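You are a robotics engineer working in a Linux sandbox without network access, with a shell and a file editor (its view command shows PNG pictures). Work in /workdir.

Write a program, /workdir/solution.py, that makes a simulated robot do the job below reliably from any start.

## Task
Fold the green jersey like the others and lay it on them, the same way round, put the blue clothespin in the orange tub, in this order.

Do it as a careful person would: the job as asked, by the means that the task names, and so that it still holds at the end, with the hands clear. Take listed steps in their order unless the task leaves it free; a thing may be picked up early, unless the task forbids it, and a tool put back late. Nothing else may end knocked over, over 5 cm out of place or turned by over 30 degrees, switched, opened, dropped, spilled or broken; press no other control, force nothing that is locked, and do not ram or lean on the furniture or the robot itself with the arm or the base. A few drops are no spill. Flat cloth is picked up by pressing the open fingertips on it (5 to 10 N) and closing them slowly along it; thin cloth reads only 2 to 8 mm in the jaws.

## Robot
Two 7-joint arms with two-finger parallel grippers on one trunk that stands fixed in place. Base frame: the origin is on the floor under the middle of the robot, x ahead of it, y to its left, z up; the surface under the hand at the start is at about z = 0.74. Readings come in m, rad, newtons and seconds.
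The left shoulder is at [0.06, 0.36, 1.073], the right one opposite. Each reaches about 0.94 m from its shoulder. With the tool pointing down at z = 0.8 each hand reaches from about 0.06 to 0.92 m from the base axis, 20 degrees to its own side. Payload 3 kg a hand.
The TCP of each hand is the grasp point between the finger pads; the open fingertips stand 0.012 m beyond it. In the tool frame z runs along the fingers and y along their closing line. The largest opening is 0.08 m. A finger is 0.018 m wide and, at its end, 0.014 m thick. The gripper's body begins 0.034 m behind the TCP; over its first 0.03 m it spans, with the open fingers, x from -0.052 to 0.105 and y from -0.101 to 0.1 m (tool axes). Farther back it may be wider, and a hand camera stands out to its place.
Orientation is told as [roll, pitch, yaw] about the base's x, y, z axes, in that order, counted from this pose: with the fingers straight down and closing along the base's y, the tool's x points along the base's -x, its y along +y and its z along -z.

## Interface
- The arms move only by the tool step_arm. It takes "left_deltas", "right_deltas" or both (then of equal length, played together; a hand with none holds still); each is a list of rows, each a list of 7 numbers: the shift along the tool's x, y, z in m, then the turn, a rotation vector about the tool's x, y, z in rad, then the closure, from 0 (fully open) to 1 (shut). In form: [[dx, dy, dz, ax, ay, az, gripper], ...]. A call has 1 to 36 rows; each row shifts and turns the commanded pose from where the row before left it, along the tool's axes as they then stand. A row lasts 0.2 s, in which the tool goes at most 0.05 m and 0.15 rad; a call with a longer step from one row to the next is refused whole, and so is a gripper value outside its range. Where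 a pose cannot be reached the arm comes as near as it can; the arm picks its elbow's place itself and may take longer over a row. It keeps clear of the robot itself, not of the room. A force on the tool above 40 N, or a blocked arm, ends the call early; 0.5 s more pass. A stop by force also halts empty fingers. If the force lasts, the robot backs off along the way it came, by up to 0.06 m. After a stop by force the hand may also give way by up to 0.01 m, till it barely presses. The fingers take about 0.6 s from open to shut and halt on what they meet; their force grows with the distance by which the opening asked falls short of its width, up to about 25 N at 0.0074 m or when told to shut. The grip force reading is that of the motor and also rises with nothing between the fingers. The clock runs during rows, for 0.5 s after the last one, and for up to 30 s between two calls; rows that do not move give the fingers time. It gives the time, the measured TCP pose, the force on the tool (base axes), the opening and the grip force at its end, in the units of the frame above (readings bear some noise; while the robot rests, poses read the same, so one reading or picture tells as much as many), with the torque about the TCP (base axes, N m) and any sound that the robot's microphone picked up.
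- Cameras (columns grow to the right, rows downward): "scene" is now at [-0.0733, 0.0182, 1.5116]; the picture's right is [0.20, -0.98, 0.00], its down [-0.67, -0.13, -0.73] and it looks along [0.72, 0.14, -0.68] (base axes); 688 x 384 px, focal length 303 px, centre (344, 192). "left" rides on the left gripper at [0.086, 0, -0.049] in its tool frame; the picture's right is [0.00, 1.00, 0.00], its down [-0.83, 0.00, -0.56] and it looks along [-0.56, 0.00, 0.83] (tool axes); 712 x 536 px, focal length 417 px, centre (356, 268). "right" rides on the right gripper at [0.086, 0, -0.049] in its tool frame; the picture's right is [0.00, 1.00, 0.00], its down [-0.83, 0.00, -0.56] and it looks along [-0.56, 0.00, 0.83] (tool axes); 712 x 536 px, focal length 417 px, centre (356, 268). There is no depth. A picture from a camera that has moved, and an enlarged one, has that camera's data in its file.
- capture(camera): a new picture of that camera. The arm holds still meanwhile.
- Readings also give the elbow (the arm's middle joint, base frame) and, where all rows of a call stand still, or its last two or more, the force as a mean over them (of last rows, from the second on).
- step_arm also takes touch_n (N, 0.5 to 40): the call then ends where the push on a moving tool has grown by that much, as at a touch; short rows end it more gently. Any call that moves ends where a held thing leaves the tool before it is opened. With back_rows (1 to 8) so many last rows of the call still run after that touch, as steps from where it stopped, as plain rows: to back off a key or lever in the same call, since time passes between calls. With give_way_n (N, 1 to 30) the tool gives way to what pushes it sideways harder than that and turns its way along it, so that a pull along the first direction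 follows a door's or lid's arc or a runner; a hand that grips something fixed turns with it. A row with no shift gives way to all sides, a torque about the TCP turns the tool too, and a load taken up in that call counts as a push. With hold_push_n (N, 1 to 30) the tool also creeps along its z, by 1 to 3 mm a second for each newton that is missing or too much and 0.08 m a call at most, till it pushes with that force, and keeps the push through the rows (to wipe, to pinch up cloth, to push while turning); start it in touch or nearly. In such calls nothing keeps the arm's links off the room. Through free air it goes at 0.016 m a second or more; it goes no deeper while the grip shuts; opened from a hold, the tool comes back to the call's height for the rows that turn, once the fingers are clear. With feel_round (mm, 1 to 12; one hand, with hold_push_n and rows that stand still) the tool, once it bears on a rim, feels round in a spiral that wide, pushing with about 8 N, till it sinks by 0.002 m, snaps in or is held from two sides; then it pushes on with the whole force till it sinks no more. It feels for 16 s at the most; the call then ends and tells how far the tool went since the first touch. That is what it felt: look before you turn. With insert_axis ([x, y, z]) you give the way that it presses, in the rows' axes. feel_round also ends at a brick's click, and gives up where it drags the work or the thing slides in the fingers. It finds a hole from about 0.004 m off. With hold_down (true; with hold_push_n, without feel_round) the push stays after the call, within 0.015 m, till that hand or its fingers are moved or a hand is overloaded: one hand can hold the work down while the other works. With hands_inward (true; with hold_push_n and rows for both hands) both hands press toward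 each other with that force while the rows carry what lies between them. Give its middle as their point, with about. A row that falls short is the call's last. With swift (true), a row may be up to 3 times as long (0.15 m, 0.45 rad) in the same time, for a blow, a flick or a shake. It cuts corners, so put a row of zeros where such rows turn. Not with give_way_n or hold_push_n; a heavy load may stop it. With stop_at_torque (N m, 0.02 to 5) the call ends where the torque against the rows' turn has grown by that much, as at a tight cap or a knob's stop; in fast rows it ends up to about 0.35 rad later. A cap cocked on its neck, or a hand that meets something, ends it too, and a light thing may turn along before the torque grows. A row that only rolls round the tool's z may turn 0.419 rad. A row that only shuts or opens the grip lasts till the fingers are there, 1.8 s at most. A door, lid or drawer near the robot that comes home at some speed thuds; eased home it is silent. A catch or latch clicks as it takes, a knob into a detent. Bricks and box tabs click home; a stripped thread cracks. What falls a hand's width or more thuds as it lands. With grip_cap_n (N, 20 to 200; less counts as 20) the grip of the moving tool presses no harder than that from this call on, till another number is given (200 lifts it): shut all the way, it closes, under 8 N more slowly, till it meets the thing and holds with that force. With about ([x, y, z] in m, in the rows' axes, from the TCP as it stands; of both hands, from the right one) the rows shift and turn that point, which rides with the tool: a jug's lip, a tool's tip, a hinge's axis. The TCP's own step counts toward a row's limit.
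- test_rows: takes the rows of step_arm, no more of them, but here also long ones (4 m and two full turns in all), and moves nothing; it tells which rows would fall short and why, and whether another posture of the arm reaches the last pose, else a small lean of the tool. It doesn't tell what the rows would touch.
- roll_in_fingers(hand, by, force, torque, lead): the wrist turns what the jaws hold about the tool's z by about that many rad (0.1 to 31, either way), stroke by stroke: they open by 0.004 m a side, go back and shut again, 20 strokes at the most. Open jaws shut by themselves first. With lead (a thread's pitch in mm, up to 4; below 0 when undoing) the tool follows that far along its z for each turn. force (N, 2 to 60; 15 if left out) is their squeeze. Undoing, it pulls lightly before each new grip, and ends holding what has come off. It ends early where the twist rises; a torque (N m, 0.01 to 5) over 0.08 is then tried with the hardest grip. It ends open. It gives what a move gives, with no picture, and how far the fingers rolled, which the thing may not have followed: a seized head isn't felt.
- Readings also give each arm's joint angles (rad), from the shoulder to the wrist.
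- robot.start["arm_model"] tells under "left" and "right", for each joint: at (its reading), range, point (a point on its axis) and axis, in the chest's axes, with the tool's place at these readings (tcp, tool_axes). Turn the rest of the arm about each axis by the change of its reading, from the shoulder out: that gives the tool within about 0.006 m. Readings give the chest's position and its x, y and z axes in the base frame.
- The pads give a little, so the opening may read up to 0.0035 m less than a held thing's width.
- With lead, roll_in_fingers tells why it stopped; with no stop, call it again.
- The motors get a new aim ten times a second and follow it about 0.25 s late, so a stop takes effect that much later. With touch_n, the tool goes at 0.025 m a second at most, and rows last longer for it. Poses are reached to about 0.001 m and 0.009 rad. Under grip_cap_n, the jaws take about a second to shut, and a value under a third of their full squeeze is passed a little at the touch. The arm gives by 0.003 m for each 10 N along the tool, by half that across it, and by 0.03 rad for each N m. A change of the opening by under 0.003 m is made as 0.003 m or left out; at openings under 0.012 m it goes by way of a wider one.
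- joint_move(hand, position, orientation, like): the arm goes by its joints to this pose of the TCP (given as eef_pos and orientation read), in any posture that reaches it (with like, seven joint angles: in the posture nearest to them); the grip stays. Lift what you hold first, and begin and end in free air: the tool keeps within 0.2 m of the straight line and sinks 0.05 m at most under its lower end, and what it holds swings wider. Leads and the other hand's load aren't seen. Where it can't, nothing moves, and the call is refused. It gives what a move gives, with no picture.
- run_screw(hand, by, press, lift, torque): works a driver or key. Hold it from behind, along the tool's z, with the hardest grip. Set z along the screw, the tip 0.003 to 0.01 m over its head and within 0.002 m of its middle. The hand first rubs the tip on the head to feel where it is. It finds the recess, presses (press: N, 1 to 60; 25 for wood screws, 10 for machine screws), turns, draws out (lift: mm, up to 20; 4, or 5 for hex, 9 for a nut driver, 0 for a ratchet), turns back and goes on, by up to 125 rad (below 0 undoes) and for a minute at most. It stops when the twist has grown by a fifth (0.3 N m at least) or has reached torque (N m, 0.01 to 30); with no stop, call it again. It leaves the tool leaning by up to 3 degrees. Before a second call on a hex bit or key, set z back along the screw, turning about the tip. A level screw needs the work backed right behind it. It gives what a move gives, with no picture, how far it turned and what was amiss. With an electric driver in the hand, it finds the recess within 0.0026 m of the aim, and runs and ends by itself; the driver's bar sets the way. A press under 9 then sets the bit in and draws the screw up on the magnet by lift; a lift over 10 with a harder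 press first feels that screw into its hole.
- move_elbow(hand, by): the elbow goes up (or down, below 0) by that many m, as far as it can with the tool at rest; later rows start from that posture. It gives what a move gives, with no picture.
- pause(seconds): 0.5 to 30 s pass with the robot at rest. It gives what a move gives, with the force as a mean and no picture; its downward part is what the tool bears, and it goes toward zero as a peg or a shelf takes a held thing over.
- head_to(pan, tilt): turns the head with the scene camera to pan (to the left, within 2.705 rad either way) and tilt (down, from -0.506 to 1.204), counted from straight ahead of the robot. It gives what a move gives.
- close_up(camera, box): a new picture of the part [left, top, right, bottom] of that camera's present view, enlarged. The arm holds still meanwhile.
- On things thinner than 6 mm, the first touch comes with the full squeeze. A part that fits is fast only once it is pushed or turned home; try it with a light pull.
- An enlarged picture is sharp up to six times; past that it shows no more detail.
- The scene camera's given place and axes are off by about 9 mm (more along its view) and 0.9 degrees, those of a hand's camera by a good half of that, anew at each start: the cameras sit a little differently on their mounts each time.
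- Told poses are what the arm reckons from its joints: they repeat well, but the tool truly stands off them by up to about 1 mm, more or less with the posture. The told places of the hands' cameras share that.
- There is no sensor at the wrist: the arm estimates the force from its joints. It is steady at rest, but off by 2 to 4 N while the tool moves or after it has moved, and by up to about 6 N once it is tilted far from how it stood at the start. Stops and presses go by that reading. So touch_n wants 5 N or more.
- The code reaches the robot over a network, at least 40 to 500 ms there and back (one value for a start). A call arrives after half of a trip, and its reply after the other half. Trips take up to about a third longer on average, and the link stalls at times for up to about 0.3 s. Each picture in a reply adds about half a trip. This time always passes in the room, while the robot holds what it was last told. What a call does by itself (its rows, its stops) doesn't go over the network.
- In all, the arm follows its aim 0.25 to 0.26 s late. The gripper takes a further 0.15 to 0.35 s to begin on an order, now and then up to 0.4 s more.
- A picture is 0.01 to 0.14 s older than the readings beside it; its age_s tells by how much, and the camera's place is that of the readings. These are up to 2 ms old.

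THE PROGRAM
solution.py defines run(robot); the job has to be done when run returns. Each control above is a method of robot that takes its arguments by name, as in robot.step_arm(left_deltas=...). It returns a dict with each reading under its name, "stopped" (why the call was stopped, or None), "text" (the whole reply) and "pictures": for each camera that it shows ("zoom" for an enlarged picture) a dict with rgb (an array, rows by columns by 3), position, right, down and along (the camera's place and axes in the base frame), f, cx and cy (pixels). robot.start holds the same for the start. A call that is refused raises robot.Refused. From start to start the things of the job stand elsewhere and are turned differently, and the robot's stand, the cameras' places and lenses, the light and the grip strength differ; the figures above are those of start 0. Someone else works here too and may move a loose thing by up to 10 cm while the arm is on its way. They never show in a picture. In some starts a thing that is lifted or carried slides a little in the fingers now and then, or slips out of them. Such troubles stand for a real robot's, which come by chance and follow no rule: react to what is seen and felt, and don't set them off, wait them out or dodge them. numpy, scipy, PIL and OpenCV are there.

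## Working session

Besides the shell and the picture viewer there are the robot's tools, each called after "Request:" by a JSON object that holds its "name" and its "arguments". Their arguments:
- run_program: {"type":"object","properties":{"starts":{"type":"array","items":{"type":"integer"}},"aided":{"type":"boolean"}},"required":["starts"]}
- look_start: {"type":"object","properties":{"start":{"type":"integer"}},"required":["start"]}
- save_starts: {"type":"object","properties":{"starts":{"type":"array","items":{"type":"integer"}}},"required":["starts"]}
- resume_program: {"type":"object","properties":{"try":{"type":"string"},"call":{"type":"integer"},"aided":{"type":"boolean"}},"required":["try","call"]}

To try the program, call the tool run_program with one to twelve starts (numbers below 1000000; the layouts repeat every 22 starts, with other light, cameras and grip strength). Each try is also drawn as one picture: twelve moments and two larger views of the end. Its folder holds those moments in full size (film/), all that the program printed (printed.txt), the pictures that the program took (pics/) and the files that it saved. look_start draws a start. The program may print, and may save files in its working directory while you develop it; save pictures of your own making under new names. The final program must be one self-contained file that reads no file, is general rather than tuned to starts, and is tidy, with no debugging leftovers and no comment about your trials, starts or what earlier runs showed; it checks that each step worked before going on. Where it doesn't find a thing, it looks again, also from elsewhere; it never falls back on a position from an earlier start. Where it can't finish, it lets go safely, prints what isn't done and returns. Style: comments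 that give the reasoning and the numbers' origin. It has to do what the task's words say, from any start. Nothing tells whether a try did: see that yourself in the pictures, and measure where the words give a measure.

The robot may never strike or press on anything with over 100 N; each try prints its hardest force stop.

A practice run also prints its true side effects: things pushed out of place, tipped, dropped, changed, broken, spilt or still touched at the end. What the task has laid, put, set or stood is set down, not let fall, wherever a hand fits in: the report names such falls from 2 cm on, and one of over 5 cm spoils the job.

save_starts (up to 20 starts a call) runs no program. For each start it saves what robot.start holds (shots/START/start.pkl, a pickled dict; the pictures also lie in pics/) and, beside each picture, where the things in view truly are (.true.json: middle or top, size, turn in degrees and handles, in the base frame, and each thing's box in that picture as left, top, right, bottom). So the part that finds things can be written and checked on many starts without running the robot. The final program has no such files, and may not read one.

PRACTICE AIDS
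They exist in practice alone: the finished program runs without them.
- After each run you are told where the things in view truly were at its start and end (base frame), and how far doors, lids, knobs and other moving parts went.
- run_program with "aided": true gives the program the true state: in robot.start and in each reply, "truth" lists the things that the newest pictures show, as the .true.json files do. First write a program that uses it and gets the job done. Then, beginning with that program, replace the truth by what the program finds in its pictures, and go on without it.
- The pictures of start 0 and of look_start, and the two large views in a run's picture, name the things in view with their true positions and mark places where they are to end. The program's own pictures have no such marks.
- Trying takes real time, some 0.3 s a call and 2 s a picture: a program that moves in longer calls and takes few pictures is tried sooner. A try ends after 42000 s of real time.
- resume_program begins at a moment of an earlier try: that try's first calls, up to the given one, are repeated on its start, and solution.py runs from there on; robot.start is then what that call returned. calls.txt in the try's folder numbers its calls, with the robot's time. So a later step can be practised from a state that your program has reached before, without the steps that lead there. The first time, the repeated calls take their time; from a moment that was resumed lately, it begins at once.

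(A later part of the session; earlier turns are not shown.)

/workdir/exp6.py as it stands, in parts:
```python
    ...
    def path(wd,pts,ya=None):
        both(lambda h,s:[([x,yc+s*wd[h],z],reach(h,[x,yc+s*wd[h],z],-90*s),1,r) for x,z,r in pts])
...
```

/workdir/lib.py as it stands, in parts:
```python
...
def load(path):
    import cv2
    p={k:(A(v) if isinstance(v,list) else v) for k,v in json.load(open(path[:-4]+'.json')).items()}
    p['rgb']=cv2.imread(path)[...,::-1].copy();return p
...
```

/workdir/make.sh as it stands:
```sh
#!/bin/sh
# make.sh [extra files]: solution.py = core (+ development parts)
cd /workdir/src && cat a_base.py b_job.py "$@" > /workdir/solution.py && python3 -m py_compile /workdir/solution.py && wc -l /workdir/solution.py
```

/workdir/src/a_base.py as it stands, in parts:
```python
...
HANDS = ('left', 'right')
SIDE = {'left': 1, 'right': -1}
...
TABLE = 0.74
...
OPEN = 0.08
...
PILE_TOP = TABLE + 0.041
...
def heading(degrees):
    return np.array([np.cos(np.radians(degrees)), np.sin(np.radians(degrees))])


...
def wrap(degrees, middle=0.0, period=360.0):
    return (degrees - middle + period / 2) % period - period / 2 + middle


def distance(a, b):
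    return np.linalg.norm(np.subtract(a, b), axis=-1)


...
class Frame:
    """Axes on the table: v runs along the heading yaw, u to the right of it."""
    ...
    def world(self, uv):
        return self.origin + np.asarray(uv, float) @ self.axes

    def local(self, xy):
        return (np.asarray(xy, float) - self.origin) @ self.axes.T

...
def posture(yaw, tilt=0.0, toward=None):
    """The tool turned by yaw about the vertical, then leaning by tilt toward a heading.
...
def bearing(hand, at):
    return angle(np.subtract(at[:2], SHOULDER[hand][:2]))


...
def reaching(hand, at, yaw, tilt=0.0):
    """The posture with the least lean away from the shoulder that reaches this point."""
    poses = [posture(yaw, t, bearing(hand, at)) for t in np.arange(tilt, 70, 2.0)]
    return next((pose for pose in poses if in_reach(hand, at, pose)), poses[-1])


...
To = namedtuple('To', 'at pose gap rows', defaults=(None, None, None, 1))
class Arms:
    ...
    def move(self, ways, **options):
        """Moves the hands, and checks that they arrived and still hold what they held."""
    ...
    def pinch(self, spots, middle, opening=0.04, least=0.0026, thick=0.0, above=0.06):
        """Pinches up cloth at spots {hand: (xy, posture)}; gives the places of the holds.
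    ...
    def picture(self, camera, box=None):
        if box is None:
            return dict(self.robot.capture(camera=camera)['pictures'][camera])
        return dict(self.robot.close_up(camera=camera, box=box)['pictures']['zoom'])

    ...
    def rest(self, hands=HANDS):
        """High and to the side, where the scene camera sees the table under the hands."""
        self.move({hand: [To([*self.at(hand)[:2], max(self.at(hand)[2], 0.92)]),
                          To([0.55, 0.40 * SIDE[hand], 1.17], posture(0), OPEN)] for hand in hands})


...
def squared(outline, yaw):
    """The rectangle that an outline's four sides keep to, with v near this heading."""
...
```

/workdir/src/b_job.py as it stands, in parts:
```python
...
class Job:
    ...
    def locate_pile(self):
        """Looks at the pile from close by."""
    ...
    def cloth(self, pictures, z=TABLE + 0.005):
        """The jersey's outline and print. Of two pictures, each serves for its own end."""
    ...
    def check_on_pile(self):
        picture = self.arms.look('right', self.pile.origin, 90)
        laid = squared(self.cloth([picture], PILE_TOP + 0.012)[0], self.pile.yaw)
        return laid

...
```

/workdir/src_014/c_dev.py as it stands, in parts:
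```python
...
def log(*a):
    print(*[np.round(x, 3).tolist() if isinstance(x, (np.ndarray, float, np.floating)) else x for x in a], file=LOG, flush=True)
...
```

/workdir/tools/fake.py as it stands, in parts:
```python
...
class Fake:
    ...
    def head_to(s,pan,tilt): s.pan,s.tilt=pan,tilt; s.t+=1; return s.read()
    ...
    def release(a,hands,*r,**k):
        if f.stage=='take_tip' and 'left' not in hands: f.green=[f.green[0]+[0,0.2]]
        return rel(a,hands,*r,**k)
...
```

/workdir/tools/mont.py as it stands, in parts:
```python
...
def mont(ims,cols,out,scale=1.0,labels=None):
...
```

```bash
cd /workdir; grep -n "" runs/015_start104/calls.txt | sed -n '60,125p' | cut -c1-150; grep -n "fold_in_half\|_fold\|strip\|bundle" runs/015_start104/log.txt | cut -c1-260 | head -40
```

```text
60:60 117.2 s capture
61:61 117.4 s capture
62:62 127.4 s step_arm
63:63 130.5 s step_arm
64:64 134.9 s step_arm
65:65 137.8 s step_arm
66:66 140.0 s step_arm
67:67 140.1 s capture
68:68 140.4 s capture
69:69 154.7 s step_arm
70:70 159.8 s step_arm
71:71 162.8 s step_arm
72:72 165.7 s step_arm
73:73 167.6 s step_arm
74:74 167.7 s capture
75:75 168.0 s capture
76:76 171.1 s step_arm
77:77 173.8 s step_arm
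78:78 187.4 s step_arm
79:79 190.2 s step_arm
80:80 198.6 s step_arm
81:81 203.6 s step_arm
82:82 203.8 s capture
83:83 206.5 s step_arm
84:84 213.1 s step_arm
85:85 216.2 s step_arm
86:86 219.9 s step_arm
87:87 220.1 s capture
88:88 220.3 s capture
89:89 224.3 s step_arm
90:90 228.7 s step_arm
91:91 230.4 s step_arm
92:92 230.6 s capture
93:93 234.5 s step_arm
94:94 234.7 s capture
95:95 240.4 s step_arm
96:96 248.8 s step_arm
97:97 253.7 s step_arm
98:98 257.2 s step_arm
99:99 258.6 s head_to
100:100 258.7 s close_up
101:101 259.0 s capture
102:102 260.5 s step_arm
103:103 261.8 s head_to
104:104 261.9 s close_up
105:105 262.2 s capture
106:106 263.7 s step_arm
107:107 264.9 s head_to
108:108 265.1 s close_up
109:109 265.4 s capture
110:110 266.7 s step_arm
111:111 267.9 s head_to
112:112 268.1 s close_up
113:113 268.3 s capture
114:114 269.9 s step_arm
115:115 271.1 s head_to
116:116 271.2 s close_up
117:117 271.5 s capture
118:118 273.6 s step_arm
119:119 276.7 s step_arm
120:120 276.9 s capture
121:121 278.2 s head_to
122:122 278.3 s close_up
123:123 278.6 s capture
124:124 281.9 s step_arm
125:125 290.3 s step_arm
75:#51 _fold/spread   real 80 t 83.2 | l n10 [0.7201, 0.2122, 1.1398] F[-0.6, -1.8, -1.7] gap 0.0032 q[0.0, 0.4, 0.2, 1.4, -0.1, 1.4, -1.3] | r n10 [0.72, -0.2214, 1.1402] F[-0.1, 1.9, -0.2] gap 0.0023 q[0.4, 0.4, -0.2, 1.4, 0.1, 1.4, -1.4]
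76:#52 _fold/spread   real 146 t 88.2 | l n18 [0.4634, 0.2415, 0.7992] F[0.1, -0.9, -0.4] gap 0.0032 q[0.0, 0.3, 0.2, 2.6, -0.2, 0.3, -1.1] | r n18 [0.4633, -0.2508, 0.8001] F[1.5, 0.4, -0.7] gap 0.0023 q[0.5, 0.2, -0.2, 2.6, 0.2, 0.3, -1.4]
77:#53 _fold/spread   real 112 t 92.7 | l n12 [0.69, 0.2345, 1.05] F[-1.0, -0.6, -1.8] gap 0.08 q[-0.0, 0.3, 0.3, 1.7, -0.1, 1.1, -1.3]
78:#54 _fold/spread capture left real 6 t None
101:#70 _fold/fold_near_side   real 160 t 159.8 | l n18 [0.6388, 0.1163, 0.7728] F[0.4, -0.8, -0.9] gap 0.0041 q[0.2, 0.7, 0.2, 1.9, -0.2, 0.6, -1.0] | r n18 [0.5651, -0.2313, 0.7656] F[0.9, -0.3, -0.7] gap 0.0046 q[0.4, 0.5, -0.1, 2.3, 0.2, 0.4, -1.5]
104:#73 strip/from_above   real 4 t 167.6 | l n6 [0.6464, 0.2364, 1.05] F[-0.9, -1.9, -1.0] gap 0.08 q[-0.1, 0.2, 0.3, 1.9, -0.1, 1.1, -1.3] | r n6 [0.6473, -0.2456, 1.0501] F[2.4, 1.1, -1.8] gap 0.0798 q[0.4, 0.2, -0.2, 1.9, 0.0, 1.1, -1.4]
105:#74 strip/from_above capture left real 1 t None
106:#75 strip/from_above capture right real 1 t None
108:   strip (F(0.632,-0.250 89.1), [[-0.096, 0.1], [-0.098, 0.096], [-0.097, 0.102]], np.float64(0.501))
109:#76 fold_in_half/take_shoulders   real 5 t 171.1 | l n11 [0.7206, 0.2114, 0.98] F[-0.4, -1.0, -1.9] gap 0.04 q[-0.2, 0.5, 0.4, 1.6, -0.2, 1.1, -2.8] | r n11 [0.562, -0.1494, 0.9306] F[1.4, 0.9, -1.1] gap 0.0397 q[0.4, 0.2, -0.0, 2.2, -0.0, 0.7, -2.6]
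110:#77 fold_in_half/take_shoulders   real 5 t 173.8 | r n10 [0.5601, 0.2282, 0.7829] F[0.4, -1.1, -0.3] gap 0.0397 q[1.1, 1.0, -0.3, 1.5, -0.6, 0.2, -1.8]
114:#81 fold_in_half/through   real 161 t 203.6 | l n20 [0.7187, 0.0339, 0.9038] F[-0.2, -1.4, -2.3] gap 0.0041 q[0.2, 0.8, 0.4, 1.4, -0.4, 1.1, -2.5] | r n20 [0.5614, 0.0452, 0.9043] F[-0.8, -0.5, -0.6] gap 0.0041 q[1.2, 0.5, -0.5, 2.1, -0.8, 0.4, -1.6]
115:#82 fold_in_half/hem_under_hands capture right real 6 t None
117:#83 fold_in_half/through   real 83 t 206.5 | l n10 [0.7153, -0.0439, 0.7753] F[-0.9, -1.2, -1.1] gap 0.0043 q[0.3, 1.2, 0.4, 1.1, -0.4, 1.0, -2.4] | r n10 [0.56, -0.0317, 0.7755] F[0.3, 0.5, 1.6] gap 0.0041 q[1.3, 0.8, -0.7, 2.1, -1.1, 0.0, -1.2]
118:#84 fold_in_half/release   real 169 t 213.1 | l n5 [0.7158, -0.0744, 0.8354] F[-1.4, -1.7, -1.0] gap 0.0302 q[0.4, 1.1, 0.4, 0.9, -0.4, 1.1, -2.4] | r n5 [0.5594, -0.0625, 0.836] F[-0.2, -0.2, 0.6] gap 0.0299 q[1.3, 0.6, -0.8, 2.2, -1.1, 0.1, -1.3]
119:#85 _fold/fold_in_half   real 26 t 216.2 | l n8 [0.7156, 0.0919, 0.9803] F[-0.9, -1.4, -2.1] gap 0.0302 q[0.0, 0.6, 0.5, 1.5, -0.3, 1.1, -2.6] | r n8 [0.6059, -0.2575, 0.9988] F[0.8, -0.1, -0.7] gap 0.0299 q[0.5, 0.1, -0.3, 2.1, 0.0, 0.9, -2.5]
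120:#86 bundle/from_above   real 9 t 219.9 | l n11 [0.636, 0.2431, 1.051] F[0.0, -1.2, -1.9] gap 0.08 q[-0.1, 0.1, 0.3, 1.9, -0.0, 1.1, -1.3] | r n11 [0.6364, -0.158, 1.0504] F[2.4, 0.3, -1.8] gap 0.08 q[0.7, 0.2, -0.4, 1.9, 0.1, 1.1, -1.3]
121:#87 bundle/from_above capture left real 2 t None
122:#88 bundle/from_above capture right real 2 t None
125:#89 _fold/rest   real 8 t 224.3 | l n12 [0.5503, 0.3991, 1.1699] F[-0.5, -0.7, -1.3] gap 0.08 q[-0.2, -0.2, 0.1, 2.1, 0.0, 1.3, -0.1]
126:#90 _fold/wipe   real 36 t 228.7 | r n15 [0.6268, -0.0994, 0.8293] F[-1.1, 0.4, -1.9] gap 0.08 q[0.7, 0.6, -0.2, 1.9, 0.2, 0.7, -1.2]
127:#91 _fold/look   real 4 t 230.4 | r n5 [0.6389, -0.0618, 1.0507] F[1.7, 1.0, -0.3] gap 0.08 q[0.7, 0.3, -0.3, 1.7, 0.1, 1.1, -1.2]
128:#92 _fold/look capture right real 2 t None
136:#95 _fold/slide   real 13 t 240.4 | r n21 [0.5464, -0.0424, 0.9301] F[0.0, 0.9, 0.5] gap 0.0449 q[1.3, 0.4, -0.7, 2.1, 0.3, 0.8, 1.8]
138:#97 _fold/slide   real 144 t 253.7 | r n21 [0.7184, -0.3582, 0.8142] F[0.7, -0.1, -0.6] gap 0.0064 q[0.3, 0.7, -0.4, 1.8, 0.3, 0.7, 0.2]
143:#102 _fold/slide   real 59 t 260.5 | r n4 [0.7253, -0.4381, 0.8157] F[0.3, 0.7, -0.1] gap 0.0064 q[0.2, 0.8, -0.4, 1.7, 0.4, 0.8, 0.0]
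147:#106 _fold/slide   real 62 t 263.7 | r n4 [0.7336, -0.5171, 0.8144] F[0.1, 2.2, -1.8] gap 0.0064 q[0.1, 0.8, -0.4, 1.6, 0.4, 0.8, -0.1]
151:#110 _fold/slide   real 51 t 266.7 | r n3 [0.7406, -0.5755, 0.8155] F[0.5, 0.4, -0.3] gap 0.0064 q[-0.0, 0.9, -0.4, 1.5, 0.4, 0.9, -0.1]
155:#114 _fold/slide   real 53 t 269.9 | r n4 [0.8045, -0.5976, 0.8032] F[-0.8, -0.6, -0.3] gap 0.0064 q[-0.1, 1.2, -0.3, 1.0, 0.3, 1.1, -0.4]
166:#123 _fold/shots capture left real 2 t None
170:#124 _fold/tug   real 9 t 281.9 | r n12 [0.7096, -0.4312, 0.9298] F[2.9, -0.9, -1.2] gap 0.0406 q[0.1, 0.5, -0.3, 1.8, 0.2, 0.9, -0.2]
172:#126 _fold/tug   real 80 t 293.1 | r n8 [0.7535, -0.3928, 0.8043] F[1.0, -0.3, -1.2] gap 0.0041 q[0.2, 0.8, -0.2, 1.6, 0.2, 0.8, -0.2]
180:#132 _fold/shots capture left real 2 t None
184:#133 _fold/tug   real 7 t 303.4 | r n12 [0.687, -0.3954, 0.9295] F[-0.5, 0.7, -1.8] gap 0.04 q[0.2, 0.4, -0.2, 1.9, 0.1, 0.8, -0.0]
186:#135 _fold/tug   real 50 t 313.7 | r n7 [0.7126, -0.3756, 0.8047] F[0.4, 0.6, -0.5] gap 0.0041 q[0.2, 0.7, -0.2, 1.8, 0.2, 0.7, -0.0]
194:#141 _fold/shots capture left real 2 t None
197:#142 _fold/rest   real 6 t 323.8 | l n12 [0.5484, 0.4012, 1.17] F[-0.1, -0.5, -2.0] gap 0.08 q[-0.2, -0.2, 0.1, 2.1, 0.0, 1.3, -0.1] | r n12 [0.5501, -0.399, 1.1682] F[0.1, -1.1, -0.9] gap 0.08 q[-0.1, -0.2, -0.0, 2.1, 0.0, 1.3, -0.1]
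```

```bash
cd /workdir; python3 - <<'E'
import json
t=json.load(open('shots/0/pics/000_scene.true.json')) if __import__('os').path.exists('shots/0/pics/000_scene.true.json') else None
import glob
f=sorted(glob.glob('shots/0/**/*.true.json',recursive=True))
print(f)
print(json.dumps(json.load(open(f[-1])),indent=0)[:3000].replace('\n',' '))
E
cat tools/fake.py | head -80
```

```text
['shots/0/pics/000_left.true.json', 'shots/0/pics/000_right.true.json', 'shots/0/pics/000_scene.true.json']
{ "time_s": 0.0, "things": [ { "name": "green soccer jersey", "centre": [ 0.737, 0.064, 0.766 ], "corners": [ [ 0.674, 0.199, 0.748 ], [ 0.632, -0.01, 0.746 ], [ 0.789, -0.059, 0.769 ], [ 0.833, 0.136, 0.743 ] ], "top_z": 0.82, "own_corners": [ [ 0.693, 0.024, 0.746 ], [ 0.702, 0.076, 0.742 ], [ 0.757, 0.036, 0.741 ], [ 0.686, 0.201, 0.747 ] ], "lies_open": 0.2, "neck": [ 0.761, 0.114, 0.742 ], "box": [ 335, 169, 411, 218 ] }, { "name": "blue clothespin", "centre": [ 0.827, 0.355, 0.748 ], "size": [ 0.076, 0.018, 0.016 ], "yaw": -49.0, "tilt": 0, "foot_top_z": [ 0.74, 0.755 ], "box": [ 295, 164, 314, 175 ] }, { "name": "pin tub", "top": [ 0.6, 0.336, 0.744 ], "size": [ 0.111, 0.086 ], "yaw": -81.0 }, { "name": "orange tub", "centre": [ 0.6, 0.336, 0.76 ], "size": [ 0.125, 0.1, 0.04 ], "yaw": -81.0, "tilt": 0, "foot_top_z": [ 0.74, 0.78 ], "box": [ 269, 193, 310, 221 ] }, { "name": "yellow clothespin", "centre": [ 0.623, 0.339, 0.752 ], "size": [ 0.076, 0.018, 0.016 ], "yaw": -85.0, "tilt": 0, "foot_top_z": [ 0.744, 0.759 ], "box": [ 281, 201, 303, 208 ] }, { "name": "folded red soccer jersey", "centre": [ 0.786, -0.261, 0.771 ], "size": [ 0.215, 0.244, 0.021 ], "yaw": -69.0, "tilt": 0, "foot_top_z": [ 0.761, 0.781 ], "box": [ 432, 171, 511, 219 ] }, { "name": "folded blue soccer jersey",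 "centre": [ 0.799, -0.26, 0.75 ], "size": [ 0.215, 0.244, 0.021 ], "yaw": -72.0, "tilt": 0, "foot_top_z": [ 0.738, 0.762 ], "box": [ 432, 183, 508, 221 ] } ] }
"""Stand-in robot: perfect kinematics, flat pictures; the jersey's shape is set per stage. usage: fake.py layout..."""
import sys,glob,json,pickle,os,traceback; sys.path.insert(0,'/workdir')
import lib, numpy as np, cv2
from scipy.spatial.transform import Rotation as Rot
src=open('/workdir/src/a_base.py').read()+open('/workdir/src/b_job.py').read()+''.join(open('/workdir/src/'+f).read() for f in os.environ.get('X','').split())
A=np.array
def layout(n,G):
    T={}
    for f in glob.glob(f'/workdir/shots/{n}/pics/*.true.json')+glob.glob(f'/workdir/shots/{n}/*.true.json'):
        t=json.load(open(f)); t=t if isinstance(t,list) else t.get('things',t)
        for x in t: T[x['name']]=x
    st=pickle.load(open(f'/workdir/shots/{n}/start.pkl','rb'))
    known={3:(.754,-.469,16),8:(.75,-.65,19),10:(.785,-.642,28),11:(.84,-.36,-16),12:(.80,-.632,-2),13:(.843,-.747,-30),14:(.788,-.604,-8),20:(.793,-.696,-14)}
    P=[v for k,v in T.items() if 'folded red' in k]
    if P: pile=(*P[0]['centre'][:2],P[0]['yaw']+90)
    elif n in known: pile=known[n]
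    else:
        p=G['find_pile'](st['pictures']['scene']); 
        if p is None:
            o=G['outlines'](G['footprint'](st['pictures']['scene'],'red',0.775))[0]; r=G['rectangle'](o); pile=(*r.origin,G['wrap'](r.yaw,0,90))
        else: pile=(*p.origin,p.yaw)
    return st,T,pile
class Fake:
    class Refused(Exception): pass
    def __init__(s,n,G):
        s.G=G; st,T,pile=layout(n,G); F=G['Frame']; s.start=st
        s.J=A(T['green soccer jersey']['centre'][:2]); s.front=s.J[0]-0.227
        s.pile=F(pile[:2],pile[2],A([.205,.23])); s.tub=F(T['orange tub']['centre'][:2],T['orange tub']['yaw'],A([.1,.125])); s.pin=F(T['blue clothespin']['centre'][:2],T['blue clothespin']['yaw'],A([.018,.076]))
        s.p={h:A(st[h+'_eef_pos']) for h in('left','right')}; s.R={h:lib.rmat(st[h+'_orientation']) for h in s.p}; s.g={h:0.08 for h in s.p}
        s.kin={h:lib.Kin(st['arm_model'][h]) for h in s.p}; s.q={h:A(st[h+'_joint angles']) for h in s.p}
        s.pan,s.tilt=st['head pan, tilt']; s.held={}; s.t=0; s.hang=False; s.notes=[]; s.green=[s.J+[[-.05,.137],[-.12,0],[-.1,-.11],[.1,-.1],[.11,.04]]]; s.gz=0.75; s.white=[]
    def read(s,**k):
        r={'stopped':None,'text':'','t':s.t}
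        for h in s.p:
            r[h+'_eef_pos']=s.p[h].tolist(); r[h+'_orientation']=Rot.from_matrix(s.R[h]@lib.R0).as_euler('xyz').tolist(); r[h+'_finger_gap']=s.g[h]; r[h+'_force']=[0,0,0]
        r.update(k); return r
    def who(s): return '/'.join([f.name for f in traceback.extract_stack() if f.filename=='<string>' and f.name not in('move','run','<lambda>')][-2:])
    def step_arm(s,**k):
        n=0; bad={}
        hs=[h for h in s.p if h+'_deltas' in k]; assert len({len(k[h+'_deltas']) for h in hs})==1
        n=len(k[hs[0]+'_deltas']); assert 1<=n<=36
        for i in range(n):
            for h in hs:
                r=A(k[h+'_deltas'][i]); assert np.isfinite(r).all() and np.linalg.norm(r[:3])<=0.05 and np.linalg.norm(r[3:6])<=0.15 and 0<=r[6]<=1,r
                d=s.R[h]@r[:3]; s.p[h]=s.p[h]+d; turn=s.R[h]@lib.rv2m(r[3:6])@s.R[h].T; s.R[h]=Rot.from_matrix(turn@s.R[h]).as_matrix()
                if h in s.held:
                    o=s.held[h]; new=s.p[h][:2]+(turn@np.r_[o.origin+d[:2]-s.p[h][:2],0])[:2]; o.__init__(new,o.yaw+np.degrees(lib.m2rv(turn)[2]),o.size)
                g=0.08*(1-r[6])
                if g<0.001:
                    if s.g[h]>0.02:
                        for o in(s.pin,s.tub):
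                            if o.clearance(s.p[h][:2])<0.004 and s.p[h][2]<0.8: s.held[h]=o; break
                    g=0.015 if s.held.get(h) is s.pin else 0.006
                else: s.held.pop(h,None)
                s.g[h]=g
                if not os.environ.get('NOIK'):
                    s.q[h],e,er,_=s.kin[h].ik(s.p[h],s.R[h],s.q[h],14)
                    if e>0.008 or er>0.05: s.q[h],e,er,_=s.kin[h].ik(s.p[h],s.R[h],s.q[h],40)
                    if (e>0.008 or er>0.05) and e+er/5>bad.get(h,(0,))[0]: bad[h]=(float(round(e+er/5,3)),float(round(e,3)),float(round(er,2)),s.p[h].round(3).tolist(),s.q[h].round(1).tolist(),np.flatnonzero(np.minimum(s.q[h]-s.kin[h].rng[:,0],s.kin[h].rng[:,1]-s.q[h])<0.01).tolist())
            dd=np.linalg.norm(s.p['left']-s.p['right'])
            if dd<0.16: bad['near']=round(min(dd,bad.get('near',1)),3)
        if os.environ.get("Q"): s.notes.append(s.who()+str({h:(s.p[h].round(2).tolist(),np.degrees(Rot.from_matrix(s.R[h]@lib.R0).as_euler("xyz")).round().tolist(),s.q[h].round(1).tolist()) for h in hs}))
        if bad: s.notes.append(f'{s.who()} {bad}')
        s.t+=0.2*n+0.9; s.by[s.stage]=s.by.get(s.stage,0)+0.2*n+0.9
        return s.read()
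    def head_to(s,pan,tilt): s.pan,s.tilt=pan,tilt; s.t+=1; return s.read()
    def cam(s,c):
        if c=='scene':
            R=Rot.from_euler('ZY',[s.pan,s.tilt]).as_matrix(); return dict(position=A([-0.0733,0.0182,1.5116]),right=-R[:,1],down=-R[:,2],along=R[:,0],f=303.,cx=344.,cy=192.),(384,688)
        R=s.R[c]; return dict(position=s.p[c]+R@[0.086,0,-0.049],right=R@[0,1,0],down=R@[-0.826,0,-0.5636],along=R@[-0.5636,0,0.826],f=417.,cx=356.,cy=268.),(536,712)
    def draw(s,pic,shape):
        im=np.full((*shape,3),(150,150,160),np.uint8)
        def poly(P,z,col):
            P=A(P); P=np.c_[P,np.full(len(P),z)] if P.shape[1]==2 else P
            P=s.G['polyline']([*P,P[0]],0.02); P=P[(P-pic['position'])@pic['along']>0.02]
            if len(P)>2: cv2.fillPoly(im,[np.int32(np.clip(lib.project(pic,P),-5000,5000)*16)],col,shift=4)
        y=s.J[1]; poly([[s.front,y-.64],[s.front+.74,y-.64],[s.front+.74,y+.62],[s.front,y+.62]],0.74,(205,190,160))
        for z in(.745,.755,.765,.776): poly(s.pile.corners(),z,(190,60,60))
        poly(s.pile.world([[-.012,-.115],[.012,-.115],[.02,-.02],[-.02,-.02]]),.776,(240,240,240))
        for z in(.745,.76,.78): poly(s.tub.corners(),z,(220,110,30))
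```

```bash
cd /workdir; cp -r src src_015; grep "^PLAN\|squared\|find_pile" runs/015_start104/log.txt | head -12; cat > src/f_two.py <<'E'

# ---- two-hand lay experiment
if 'log' not in globals(): log = print
def snap(self, xy=None):
    xy = (self.arms.at('right')[:2] + self.arms.at('left')[:2]) / 2 if xy is None else xy
    self.robot.head_to(pan=float(np.arctan2(xy[1], xy[0] + 0.07)), tilt=0.68)
    self.arms.picture('scene', [214, 102, 474, 272])
def truth(self, tag):
    log('PILE', tag, [(k[7:11], t['centre'], t['yaw'] + 90) for k, t in getattr(self.robot, 'truth', {}).items() if 'folded' in k])
def drag(self, goal, top=PILE_TOP, push=8):
    pile = self.pile
    turn = wrap(goal.yaw - pile.yaw)
    yaw = wrap(pile.yaw, bearing('right', pile.origin), 90)
    self.arms.move({'right': [To([*pile.origin, top + 0.06], posture(yaw), OPEN), To([*pile.origin, top + 0.02], rows=2)]})
    self.arms.move({'right': [To([*pile.origin, PILE_TOP + 0.005], rows=6)]}, touch_n=6)
    z = self.arms.at('right')[2]
    self.arms.move({'right': [To(rows=3), To([*goal.origin, z], posture(yaw + turn), rows=4 + int(distance(goal.origin, pile.origin) / 0.02))]}, hold_push_n=push)
    self.arms.release(['right'], OPEN)
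    self.pile = Frame(goal.origin, goal.yaw, pile.size)
def lay(self, bundle):
    pile = self.pile
    half = bundle.size / 2
    holds = {hand: np.array([-SIDE[hand] * (half[0] - 0.02), -half[1] + 0.02]) for hand in HANDS}
    spots = {hand: bundle.world(holds[hand]) for hand in HANDS}
    poses = {'left': posture(bundle.yaw - 90), 'right': posture(bundle.yaw + 90, 30)}
    x, y = spots['right']
    self.arms.move({'left': [To([*spots['left'], 0.98], poses['left'], 0.045)],
                    'right': [To([x, y - 0.25, 0.93], posture(0), 0.045)]})
    self.arms.move({'right': [To([x - 0.01, y - 0.15, 0.83], poses['right']), To([x, y, 0.81])]})
    spots = self.arms.pinch({hand: (spots[hand], poses[hand]) for hand in HANDS}, bundle.origin, 0.045, 0.005, 0.002, 0.05)
    holds = {hand: bundle.local(spots[hand]) for hand in HANDS}
    snap(self)
    hang = half[1] - holds['left'][1]
    def through(path):
        ways = {hand: [] for hand in HANDS}
        for frame, v, z, rows in path:
            for hand in HANDS:
                at = [*frame.world(holds[hand] + [0, v]), z]
                pose = posture(frame.yaw + 90, 30 if frame is bundle else 20) if hand == 'right' else reaching(hand, at, frame.yaw - 90)
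                ways[hand].append(To(at, pose, rows=rows))
        self.arms.move(ways)
    top = PILE_TOP + hang + 0.03
    through([(bundle, 0.005, 0.80, 3), (bundle, 0.06, 0.92, 5), (bundle, 0.10, top, 5)])
    snap(self)
    a, b = bundle.world((0, holds['left'][1] + 0.10)), pile.world((0, half[1] + 0.01))
    path = []
    for part in (0.25, 0.5, 0.75, 1):
        yaw = bundle.yaw + part * wrap(pile.yaw - bundle.yaw)
        path.append((Frame(a + part * (b - a) - holds['left'][1] * heading(yaw), yaw), 0, top, 4))
    through(path)
    snap(self)
    for part in ([(hang + 0.005, hang + 0.005, 3), (hang - 0.035, hang - 0.025, 3)], [(0.11, 0.13, 4)], [(0.05, 0.08, 3), (0.012, 0.045, 3), (0, 0.027, 2)]):
        through([(pile, v, PILE_TOP + h, rows) for v, h, rows in part])
        snap(self)
    self.arms.release(HANDS, 0.04, -0.025 * pile.axes[1])
    self.arms.rest(['left'])
def endgame(robot):
    job = Job(robot); job.front = 0.51
    job.pile = Frame((0.738, -0.541), 0, np.array([0.202, 0.227]))
    bundle = squared(job.cloth([job.arms.picture('right')], TABLE + 0.012)[0], -90)
    job.locate_pile(); home = job.pile; truth(job, 'start')
    drag(job, Frame((0.62, -0.29), home.yaw + 30)); job.locate_pile(); truth(job, 'twisted')
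    drag(job, Frame((0.62, -0.26), home.yaw)); job.locate_pile(); truth(job, 'near')
    lay(job, bundle)
    for again in range(2):
        laid = job.check_on_pile(); snap(job, job.pile.origin); truth(job, 'laid')
        log('LAID', job.pile.local(laid.origin), wrap(laid.yaw - job.pile.yaw), laid.size, job.pile.size)
        if not again: drag(job, home, PILE_TOP + 0.03)
    job.arms.rest()
_run = endgame
E
./make.sh c_dev.py f_two.py
```

```text
   squared F(0.766,-0.504 -15.8 0.206x0.236)
   find_pile F(0.766,-0.504 -15.8 0.206x0.236)
   squared F(0.757,-0.489 -16.6 0.207x0.234)
   find_pile F(0.757,-0.489 -16.6 0.207x0.234)
PLAN (0.075, 0.075, 0) hem -0.24 front 0.517 ends [-0.786, 0.471] pile F(0.757,-0.489 -16.6 0.207x0.234)
   squared F(0.639,0.031 -94.6 0.202x0.246)
   squared F(0.638,0.029 -93.4 0.205x0.241)
   squared F(0.758,-0.489 -16.6 0.207x0.233)
   find_pile F(0.758,-0.489 -16.6 0.207x0.233)
   squared F(0.737,-0.519 -1.3 0.207x0.221)
   squared F(0.751,-0.494 -5.8 0.216x0.228)
   squared F(0.755,-0.489 -12.7 0.210x0.230)
1347 /workdir/solution.py
```

```bash
cd /workdir; sed -i 's/Frame((0.738, -0.541), 0,/Frame((0.757, -0.489), -16,/; s/Frame((0.62, -0.26), home.yaw))/Frame((0.62, -0.26), 0))/' src/f_two.py; ./make.sh c_dev.py f_two.py
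```

```text
1347 /workdir/solution.py
```

Request:
{"name": "resume_program", "arguments": {"try": "015_start104", "call": 92, "aided": true}}

```text
start 104: the program ran to its end; ended at 330 s after 50 calls; force stops 0; side effects: pin tub was pushed out of place; picture: runs/016_start104/film.png
truly, at the start (base frame, m): green soccer jersey middle [0.737, -0.136, 0.766], its own corners (two of the hem, then the upper outer ends) [[0.693, -0.176, 0.746], [0.702, -0.124, 0.742], [0.757, -0.164, 0.741], [0.686, 0.001, 0.747]], the middle of its top edge [0.761, -0.086, 0.742], 20% lying open; blue clothespin middle [0.808, 0.142, 0.748], turned -93.0 degrees; pin tub top [0.624, 0.17, 0.744], turned -124.0 degrees; orange tub middle [0.624, 0.17, 0.76], turned -124.0 degrees; yellow clothespin middle [0.643, 0.157, 0.752], turned -128.0 degrees
truly, at the end (base frame, m): green soccer jersey middle [0.744, -0.498, 0.79], its own corners (two of the hem, then the upper outer ends) [[0.87, -0.496, 0.792], [0.849, -0.604, 0.783], [0.782, -0.575, 0.792], [0.803, -0.51, 0.787]], the middle of its top edge [0.84, -0.522, 0.787], 31% lying open; blue clothespin middle [0.813, 0.368, 0.748], turned -91.0 degrees; pin tub top [0.618, 0.418, 0.744], turned -124.0 degrees; orange tub middle [0.618, 0.418, 0.76], turned -124.0 degrees; yellow clothespin middle [0.638, 0.405, 0.752], turned -129.0 degrees
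```

```bash
cd /workdir; sed 's/q\[[^]]*\]//g' runs/016_start104/log.txt | cut -c1-250; ls runs/016_start104/pics | grep png
```

```text
#1 _run_code/endgame capture right real 2 t None
   J {'own_corners': [[0.638, -0.076, 0.756], [0.59, -0.08, 0.757], [0.583, 0.002, 0.749], [0.593, 0.0, 0.761]], 'neck': [0.613, -0.07, 0.757], 'top_z': 0.777, 'lies_open': 0.26}
   squared F(0.638,0.030 -93.9 0.205x0.242)
#2 locate_pile/look   real 7 t 234.1 | r n12 [0.7562, -0.5828, 1.0501] F[1.0, 0.6, 0.3] gap 0.08 
#3 locate_pile/look capture right real 2 t None
   squared F(0.757,-0.489 -16.1 0.207x0.234)
   find_pile F(0.757,-0.489 -16.1 0.207x0.234)
PILE start [('red ', [0.75, -0.483, 0.771], -16.0), ('blue', [0.757, -0.495, 0.75], -19.0)]
#4 endgame/drag   real 8 t 238.0 | r n15 [0.7585, -0.4891, 0.8009] F[-1.8, 0.2, -1.6] gap 0.08 
#5 endgame/drag   real 5 t 239.8 | r n6 [0.7575, -0.4879, 0.7926] F[0.9, 0.4, 0.1] gap 0.08  !! stopped in row 5 (right hand): the force on the tool changed by as much as was asked; the commanded pose now lies on the row's line, as far along as the t
#6 endgame/drag   real 20 t 244.2 | r n19 [0.6218, -0.2919, 0.7889] F[1.4, -1.2, 8.2] gap 0.0795 
#7 drag/release   real 5 t 245.5 | r n3 [0.6199, -0.2905, 0.8447] F[0.3, 1.3, -1.7] gap 0.08 
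#8 locate_pile/look   real 6 t 248.2 | r n10 [0.6206, -0.3829, 1.0494] F[0.8, -0.5, 0.0] gap 0.08 
#9 locate_pile/look capture right real 2 t None
   squared F(0.626,-0.300 12.1 0.207x0.233)
   find_pile F(0.626,-0.300 12.1 0.207x0.233)
PILE twisted [('red ', [0.62, -0.295, 0.771], 13.0), ('blue', [0.634, -0.293, 0.75], 10.0)]
#10 endgame/drag   real 7 t 251.8 | r n12 [0.6263, -0.2993, 0.8015] F[0.0, 1.5, -2.1] gap 0.08 
#11 endgame/drag   real 5 t 253.6 | r n6 [0.6262, -0.2997, 0.7929] F[-1.5, -0.4, -1.7] gap 0.08  !! stopped in row 6 (right hand): the force on the tool changed by as much as was asked; the commanded pose now lies on the row's line, as far along as t
#12 endgame/drag   real 12 t 256.1 | r n9 [0.6205, -0.2615, 0.7888] F[0.6, -3.3, 5.6] gap 0.08 
#13 drag/release   real 5 t 257.3 | r n3 [0.6202, -0.2604, 0.8459] F[0.3, -0.6, -1.6] gap 0.08 
#14 locate_pile/look   real 7 t 260.4 | r n11 [0.6201, -0.3539, 1.0496] F[1.5, 0.0, -0.1] gap 0.08 
#15 locate_pile/look capture right real 2 t None
   squared F(0.622,-0.263 1.1 0.207x0.234)
   find_pile F(0.622,-0.263 1.1 0.207x0.234)
PILE near [('red ', [0.615, -0.257, 0.771], 2.0), ('blue', [0.625, -0.264, 0.75], -1.0)]
#16 endgame/lay   real 14 t 266.7 | l n23 [0.7266, 0.1253, 0.981] F[-1.3, -1.6, -0.5] gap 0.0449  | r n23 [0.5625, -0.1131, 0.9301] F[0.3, 0.5, -1.9] gap 0.0449 
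#17 endgame/lay   real 5 t 269.1 | r n8 [0.5611, 0.1369, 0.8104] F[-0.8, -1.4, -0.6] gap 0.0449 
#18 lay/pinch   real 206 t 277.9 | l n11 [0.7277, 0.1229, 0.7587] F[-1.3, -2.5, 10.0] gap 0.0084  | r n11 [0.5633, 0.1376, 0.7621] F[0.6, -0.7, 10.0] gap 0.0084 
#19 lay/snap head_to  real 36 t 279.2
#20 lay/snap close_up scene real 6 t None
#21 lay/through   real 79 t 282.7 | l n13 [0.7218, 0.0231, 1.032] F[-0.9, -0.6, -2.1] gap 0.0078  | r n13 [0.5576, 0.0367, 1.0327] F[0.2, -0.6, -0.9] gap 0.0075 
#22 lay/snap head_to  real 24 t 284.0
#23 lay/snap close_up scene real 4 t None
#24 lay/through   real 92 t 288.5 | l n16 [0.7513, -0.1788, 1.0339] F[-1.5, -1.7, -0.2] gap 0.0072  | r n16 [0.754, -0.3434, 1.0323] F[0.8, 2.2, -0.8] gap 0.0072 
#25 lay/snap head_to  real 26 t 289.8
#26 lay/snap close_up scene real 4 t None
#27 lay/through   real 45 t 292.1 | l n6 [0.7065, -0.1785, 0.9778] F[-2.2, -3.1, -0.7] gap 0.0072  | r n6 [0.7094, -0.3438, 0.9788] F[-0.5, -1.2, -0.8] gap 0.0072 
#28 lay/snap head_to  real 28 t 293.3
#29 lay/snap close_up scene real 7 t None
#30 lay/through   real 37 t 295.0 | l n4 [0.6305, -0.1791, 0.9119] F[-1.4, -2.5, -0.6] gap 0.007  | r n4 [0.6332, -0.3454, 0.9111] F[0.3, -0.9, -0.4] gap 0.0072 
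#31 lay/snap head_to  real 27 t 296.2
#32 lay/snap close_up scene real 6 t None
#33 lay/through   real 56 t 298.8 | l n8 [0.5186, -0.1817, 0.8074] F[-0.7, -2.3, -0.1] gap 0.0072  | r n8 [0.5223, -0.3481, 0.8085] F[1.6, 1.1, 0.1] gap 0.0075 
#34 lay/snap head_to  real 30 t 299.9
#35 lay/snap close_up scene real 5 t None
#36 lay/release   real 49 t 302.4 | l n5 [0.4935, -0.1821, 0.8674] F[-1.6, -2.5, -0.9] gap 0.0403  | r n5 [0.4968, -0.3477, 0.8683] F[0.7, -0.6, -1.5] gap 0.0406 
#37 lay/rest   real 6 t 306.4 | l n16 [0.5497, 0.4009, 1.1693] F[-0.5, -1.2, -0.8] gap 0.08 
#38 check_on_pile/look   real 2 t 308.1 | r n5 [0.6218, -0.3568, 1.051] F[1.9, 0.0, 0.6] gap 0.08 
#39 check_on_pile/look capture right real 1 t None
   J {'own_corners': [[0.735, -0.239, 0.792], [0.746, -0.347, 0.783], [0.674, -0.34, 0.792], [0.675, -0.271, 0.787]], 'neck': [0.715, -0.272, 0.787], 'top_z': 0.809, 'lies_open': 0.31}
   squared F(0.623,-0.275 -0.0 0.237x0.242)
#40 endgame/snap head_to  real 2 t 309.6
#41 endgame/snap close_up scene real 1 t None
PILE laid [('red ', [0.615, -0.257, 0.771], 2.0), ('blue', [0.625, -0.264, 0.75], -1.0)]
LAID [0.013, 0.001] -1.116 [0.237, 0.242] [0.207, 0.234]
#42 endgame/drag   real 5 t 313.1 | r n13 [0.6213, -0.2615, 0.8303] F[0.7, 0.8, -0.3] gap 0.08 
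#43 endgame/drag   real 27 t 315.4 | r n6 [0.6231, -0.2621, 0.8036] F[-0.5, -0.1, 2.9] gap 0.08  !! stopped in row 5 (right hand): the force on the tool changed by as much as was asked; the commanded pose now lies on the row's line, as far along as t
#44 endgame/drag   real 96 t 320.1 | r n20 [0.7566, -0.4876, 0.802] F[-1.9, 3.4, 8.0] gap 0.0798 
#45 drag/release   real 26 t 321.5 | r n3 [0.7556, -0.4896, 0.8572] F[0.1, -0.1, -0.6] gap 0.08 
#46 check_on_pile/look   real 5 t 324.9 | r n13 [0.7573, -0.5815, 1.0501] F[1.1, 1.3, -0.9] gap 0.08 
#47 check_on_pile/look capture right real 2 t None
   J {'own_corners': [[0.87, -0.496, 0.792], [0.849, -0.604, 0.783], [0.782, -0.575, 0.792], [0.803, -0.51, 0.787]], 'neck': [0.84, -0.522, 0.787], 'top_z': 0.809, 'lies_open': 0.31}
   squared F(0.754,-0.497 -16.5 0.237x0.243)
#48 endgame/snap head_to  real 2 t 326.4
#49 endgame/snap close_up scene real 2 t None
PILE laid [('red ', [0.75, -0.479, 0.771], -15.0), ('blue', [0.757, -0.492, 0.75], -18.0)]
LAID [0.009, -0.0] -0.36 [0.237, 0.243] [0.207, 0.234]
#50 endgame/rest   real 4 t 329.8 | l n12 [0.5498, 0.4002, 1.1694] F[-1.3, -1.4, -1.0] gap 0.08  | r n12 [0.5501, -0.3999, 1.1696] F[1.0, -1.8, 1.0] gap 0.08 
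end {'green soccer jersey': ([0.744, -0.498, 0.79], None), 'blue clothespin': ([0.813, 0.368, 0.748], -91.0), 'orange tub': ([0.618, 0.418, 0.76], -124.0), 'yellow clothespin': ([0.638, 0.405, 0.752], -129.0), 'folded red soccer jersey': ([0.75, -0.4
117_right.png
118_right.png
120_right.png
127_right.png
134_right.png
140_zoom.png
143_zoom.png
146_zoom.png
150_zoom.png
153_zoom.png
156_zoom.png
160_right.png
163_zoom.png
169_right.png
172_zoom.png
```

```bash
cd /workdir; cat tools/mont.py | head -20; python3 - <<'E'
import sys; sys.path.insert(0,'tools')
from mont import mont
import glob,cv2
fs=sorted(glob.glob('runs/016_start104/pics/*.png'))
fs=[f for f in fs if int(f.split('/')[-1][:3]) in (118,140,143,146,150,153,156,160,163,169,172)]
ims=[cv2.resize(cv2.imread(f),(640,440)) for f in fs]
mont(ims,3,'/tmp/m.png',1.0,[f.split('/')[-1] for f in fs])
E
```

```text
import sys,cv2,numpy as np
def mont(ims,cols,out,scale=1.0,labels=None):
    L=[]
    for i,im in enumerate(ims):
        if isinstance(im,str):
            lab=im[-28:]; im=cv2.imread(im)
        else: lab=''
        if labels: lab=labels[i]
        if im.ndim==2: im=cv2.cvtColor(im,cv2.COLOR_GRAY2BGR)
        im=cv2.resize(im,None,fx=scale,fy=scale,interpolation=cv2.INTER_AREA)
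        cv2.putText(im,str(lab),(3,14),0,0.45,(0,0,0),3);cv2.putText(im,str(lab),(3,14),0,0.45,(0,255,255),1)
        L.append(im)
    h=max(i.shape[0] for i in L);w=max(i.shape[1] for i in L)
    rows=(len(L)+cols-1)//cols
    M=np.zeros((rows*h,cols*w,3),np.uint8)
    for i,im in enumerate(L):
        M[i//cols*h:i//cols*h+im.shape[0],i%cols*w:i%cols*w+im.shape[1]]=im
    cv2.imwrite(out,M)
if __name__=='__main__':
    mont(sys.argv[4:],int(sys.argv[2]),sys.argv[1],float(sys.argv[3]))
```

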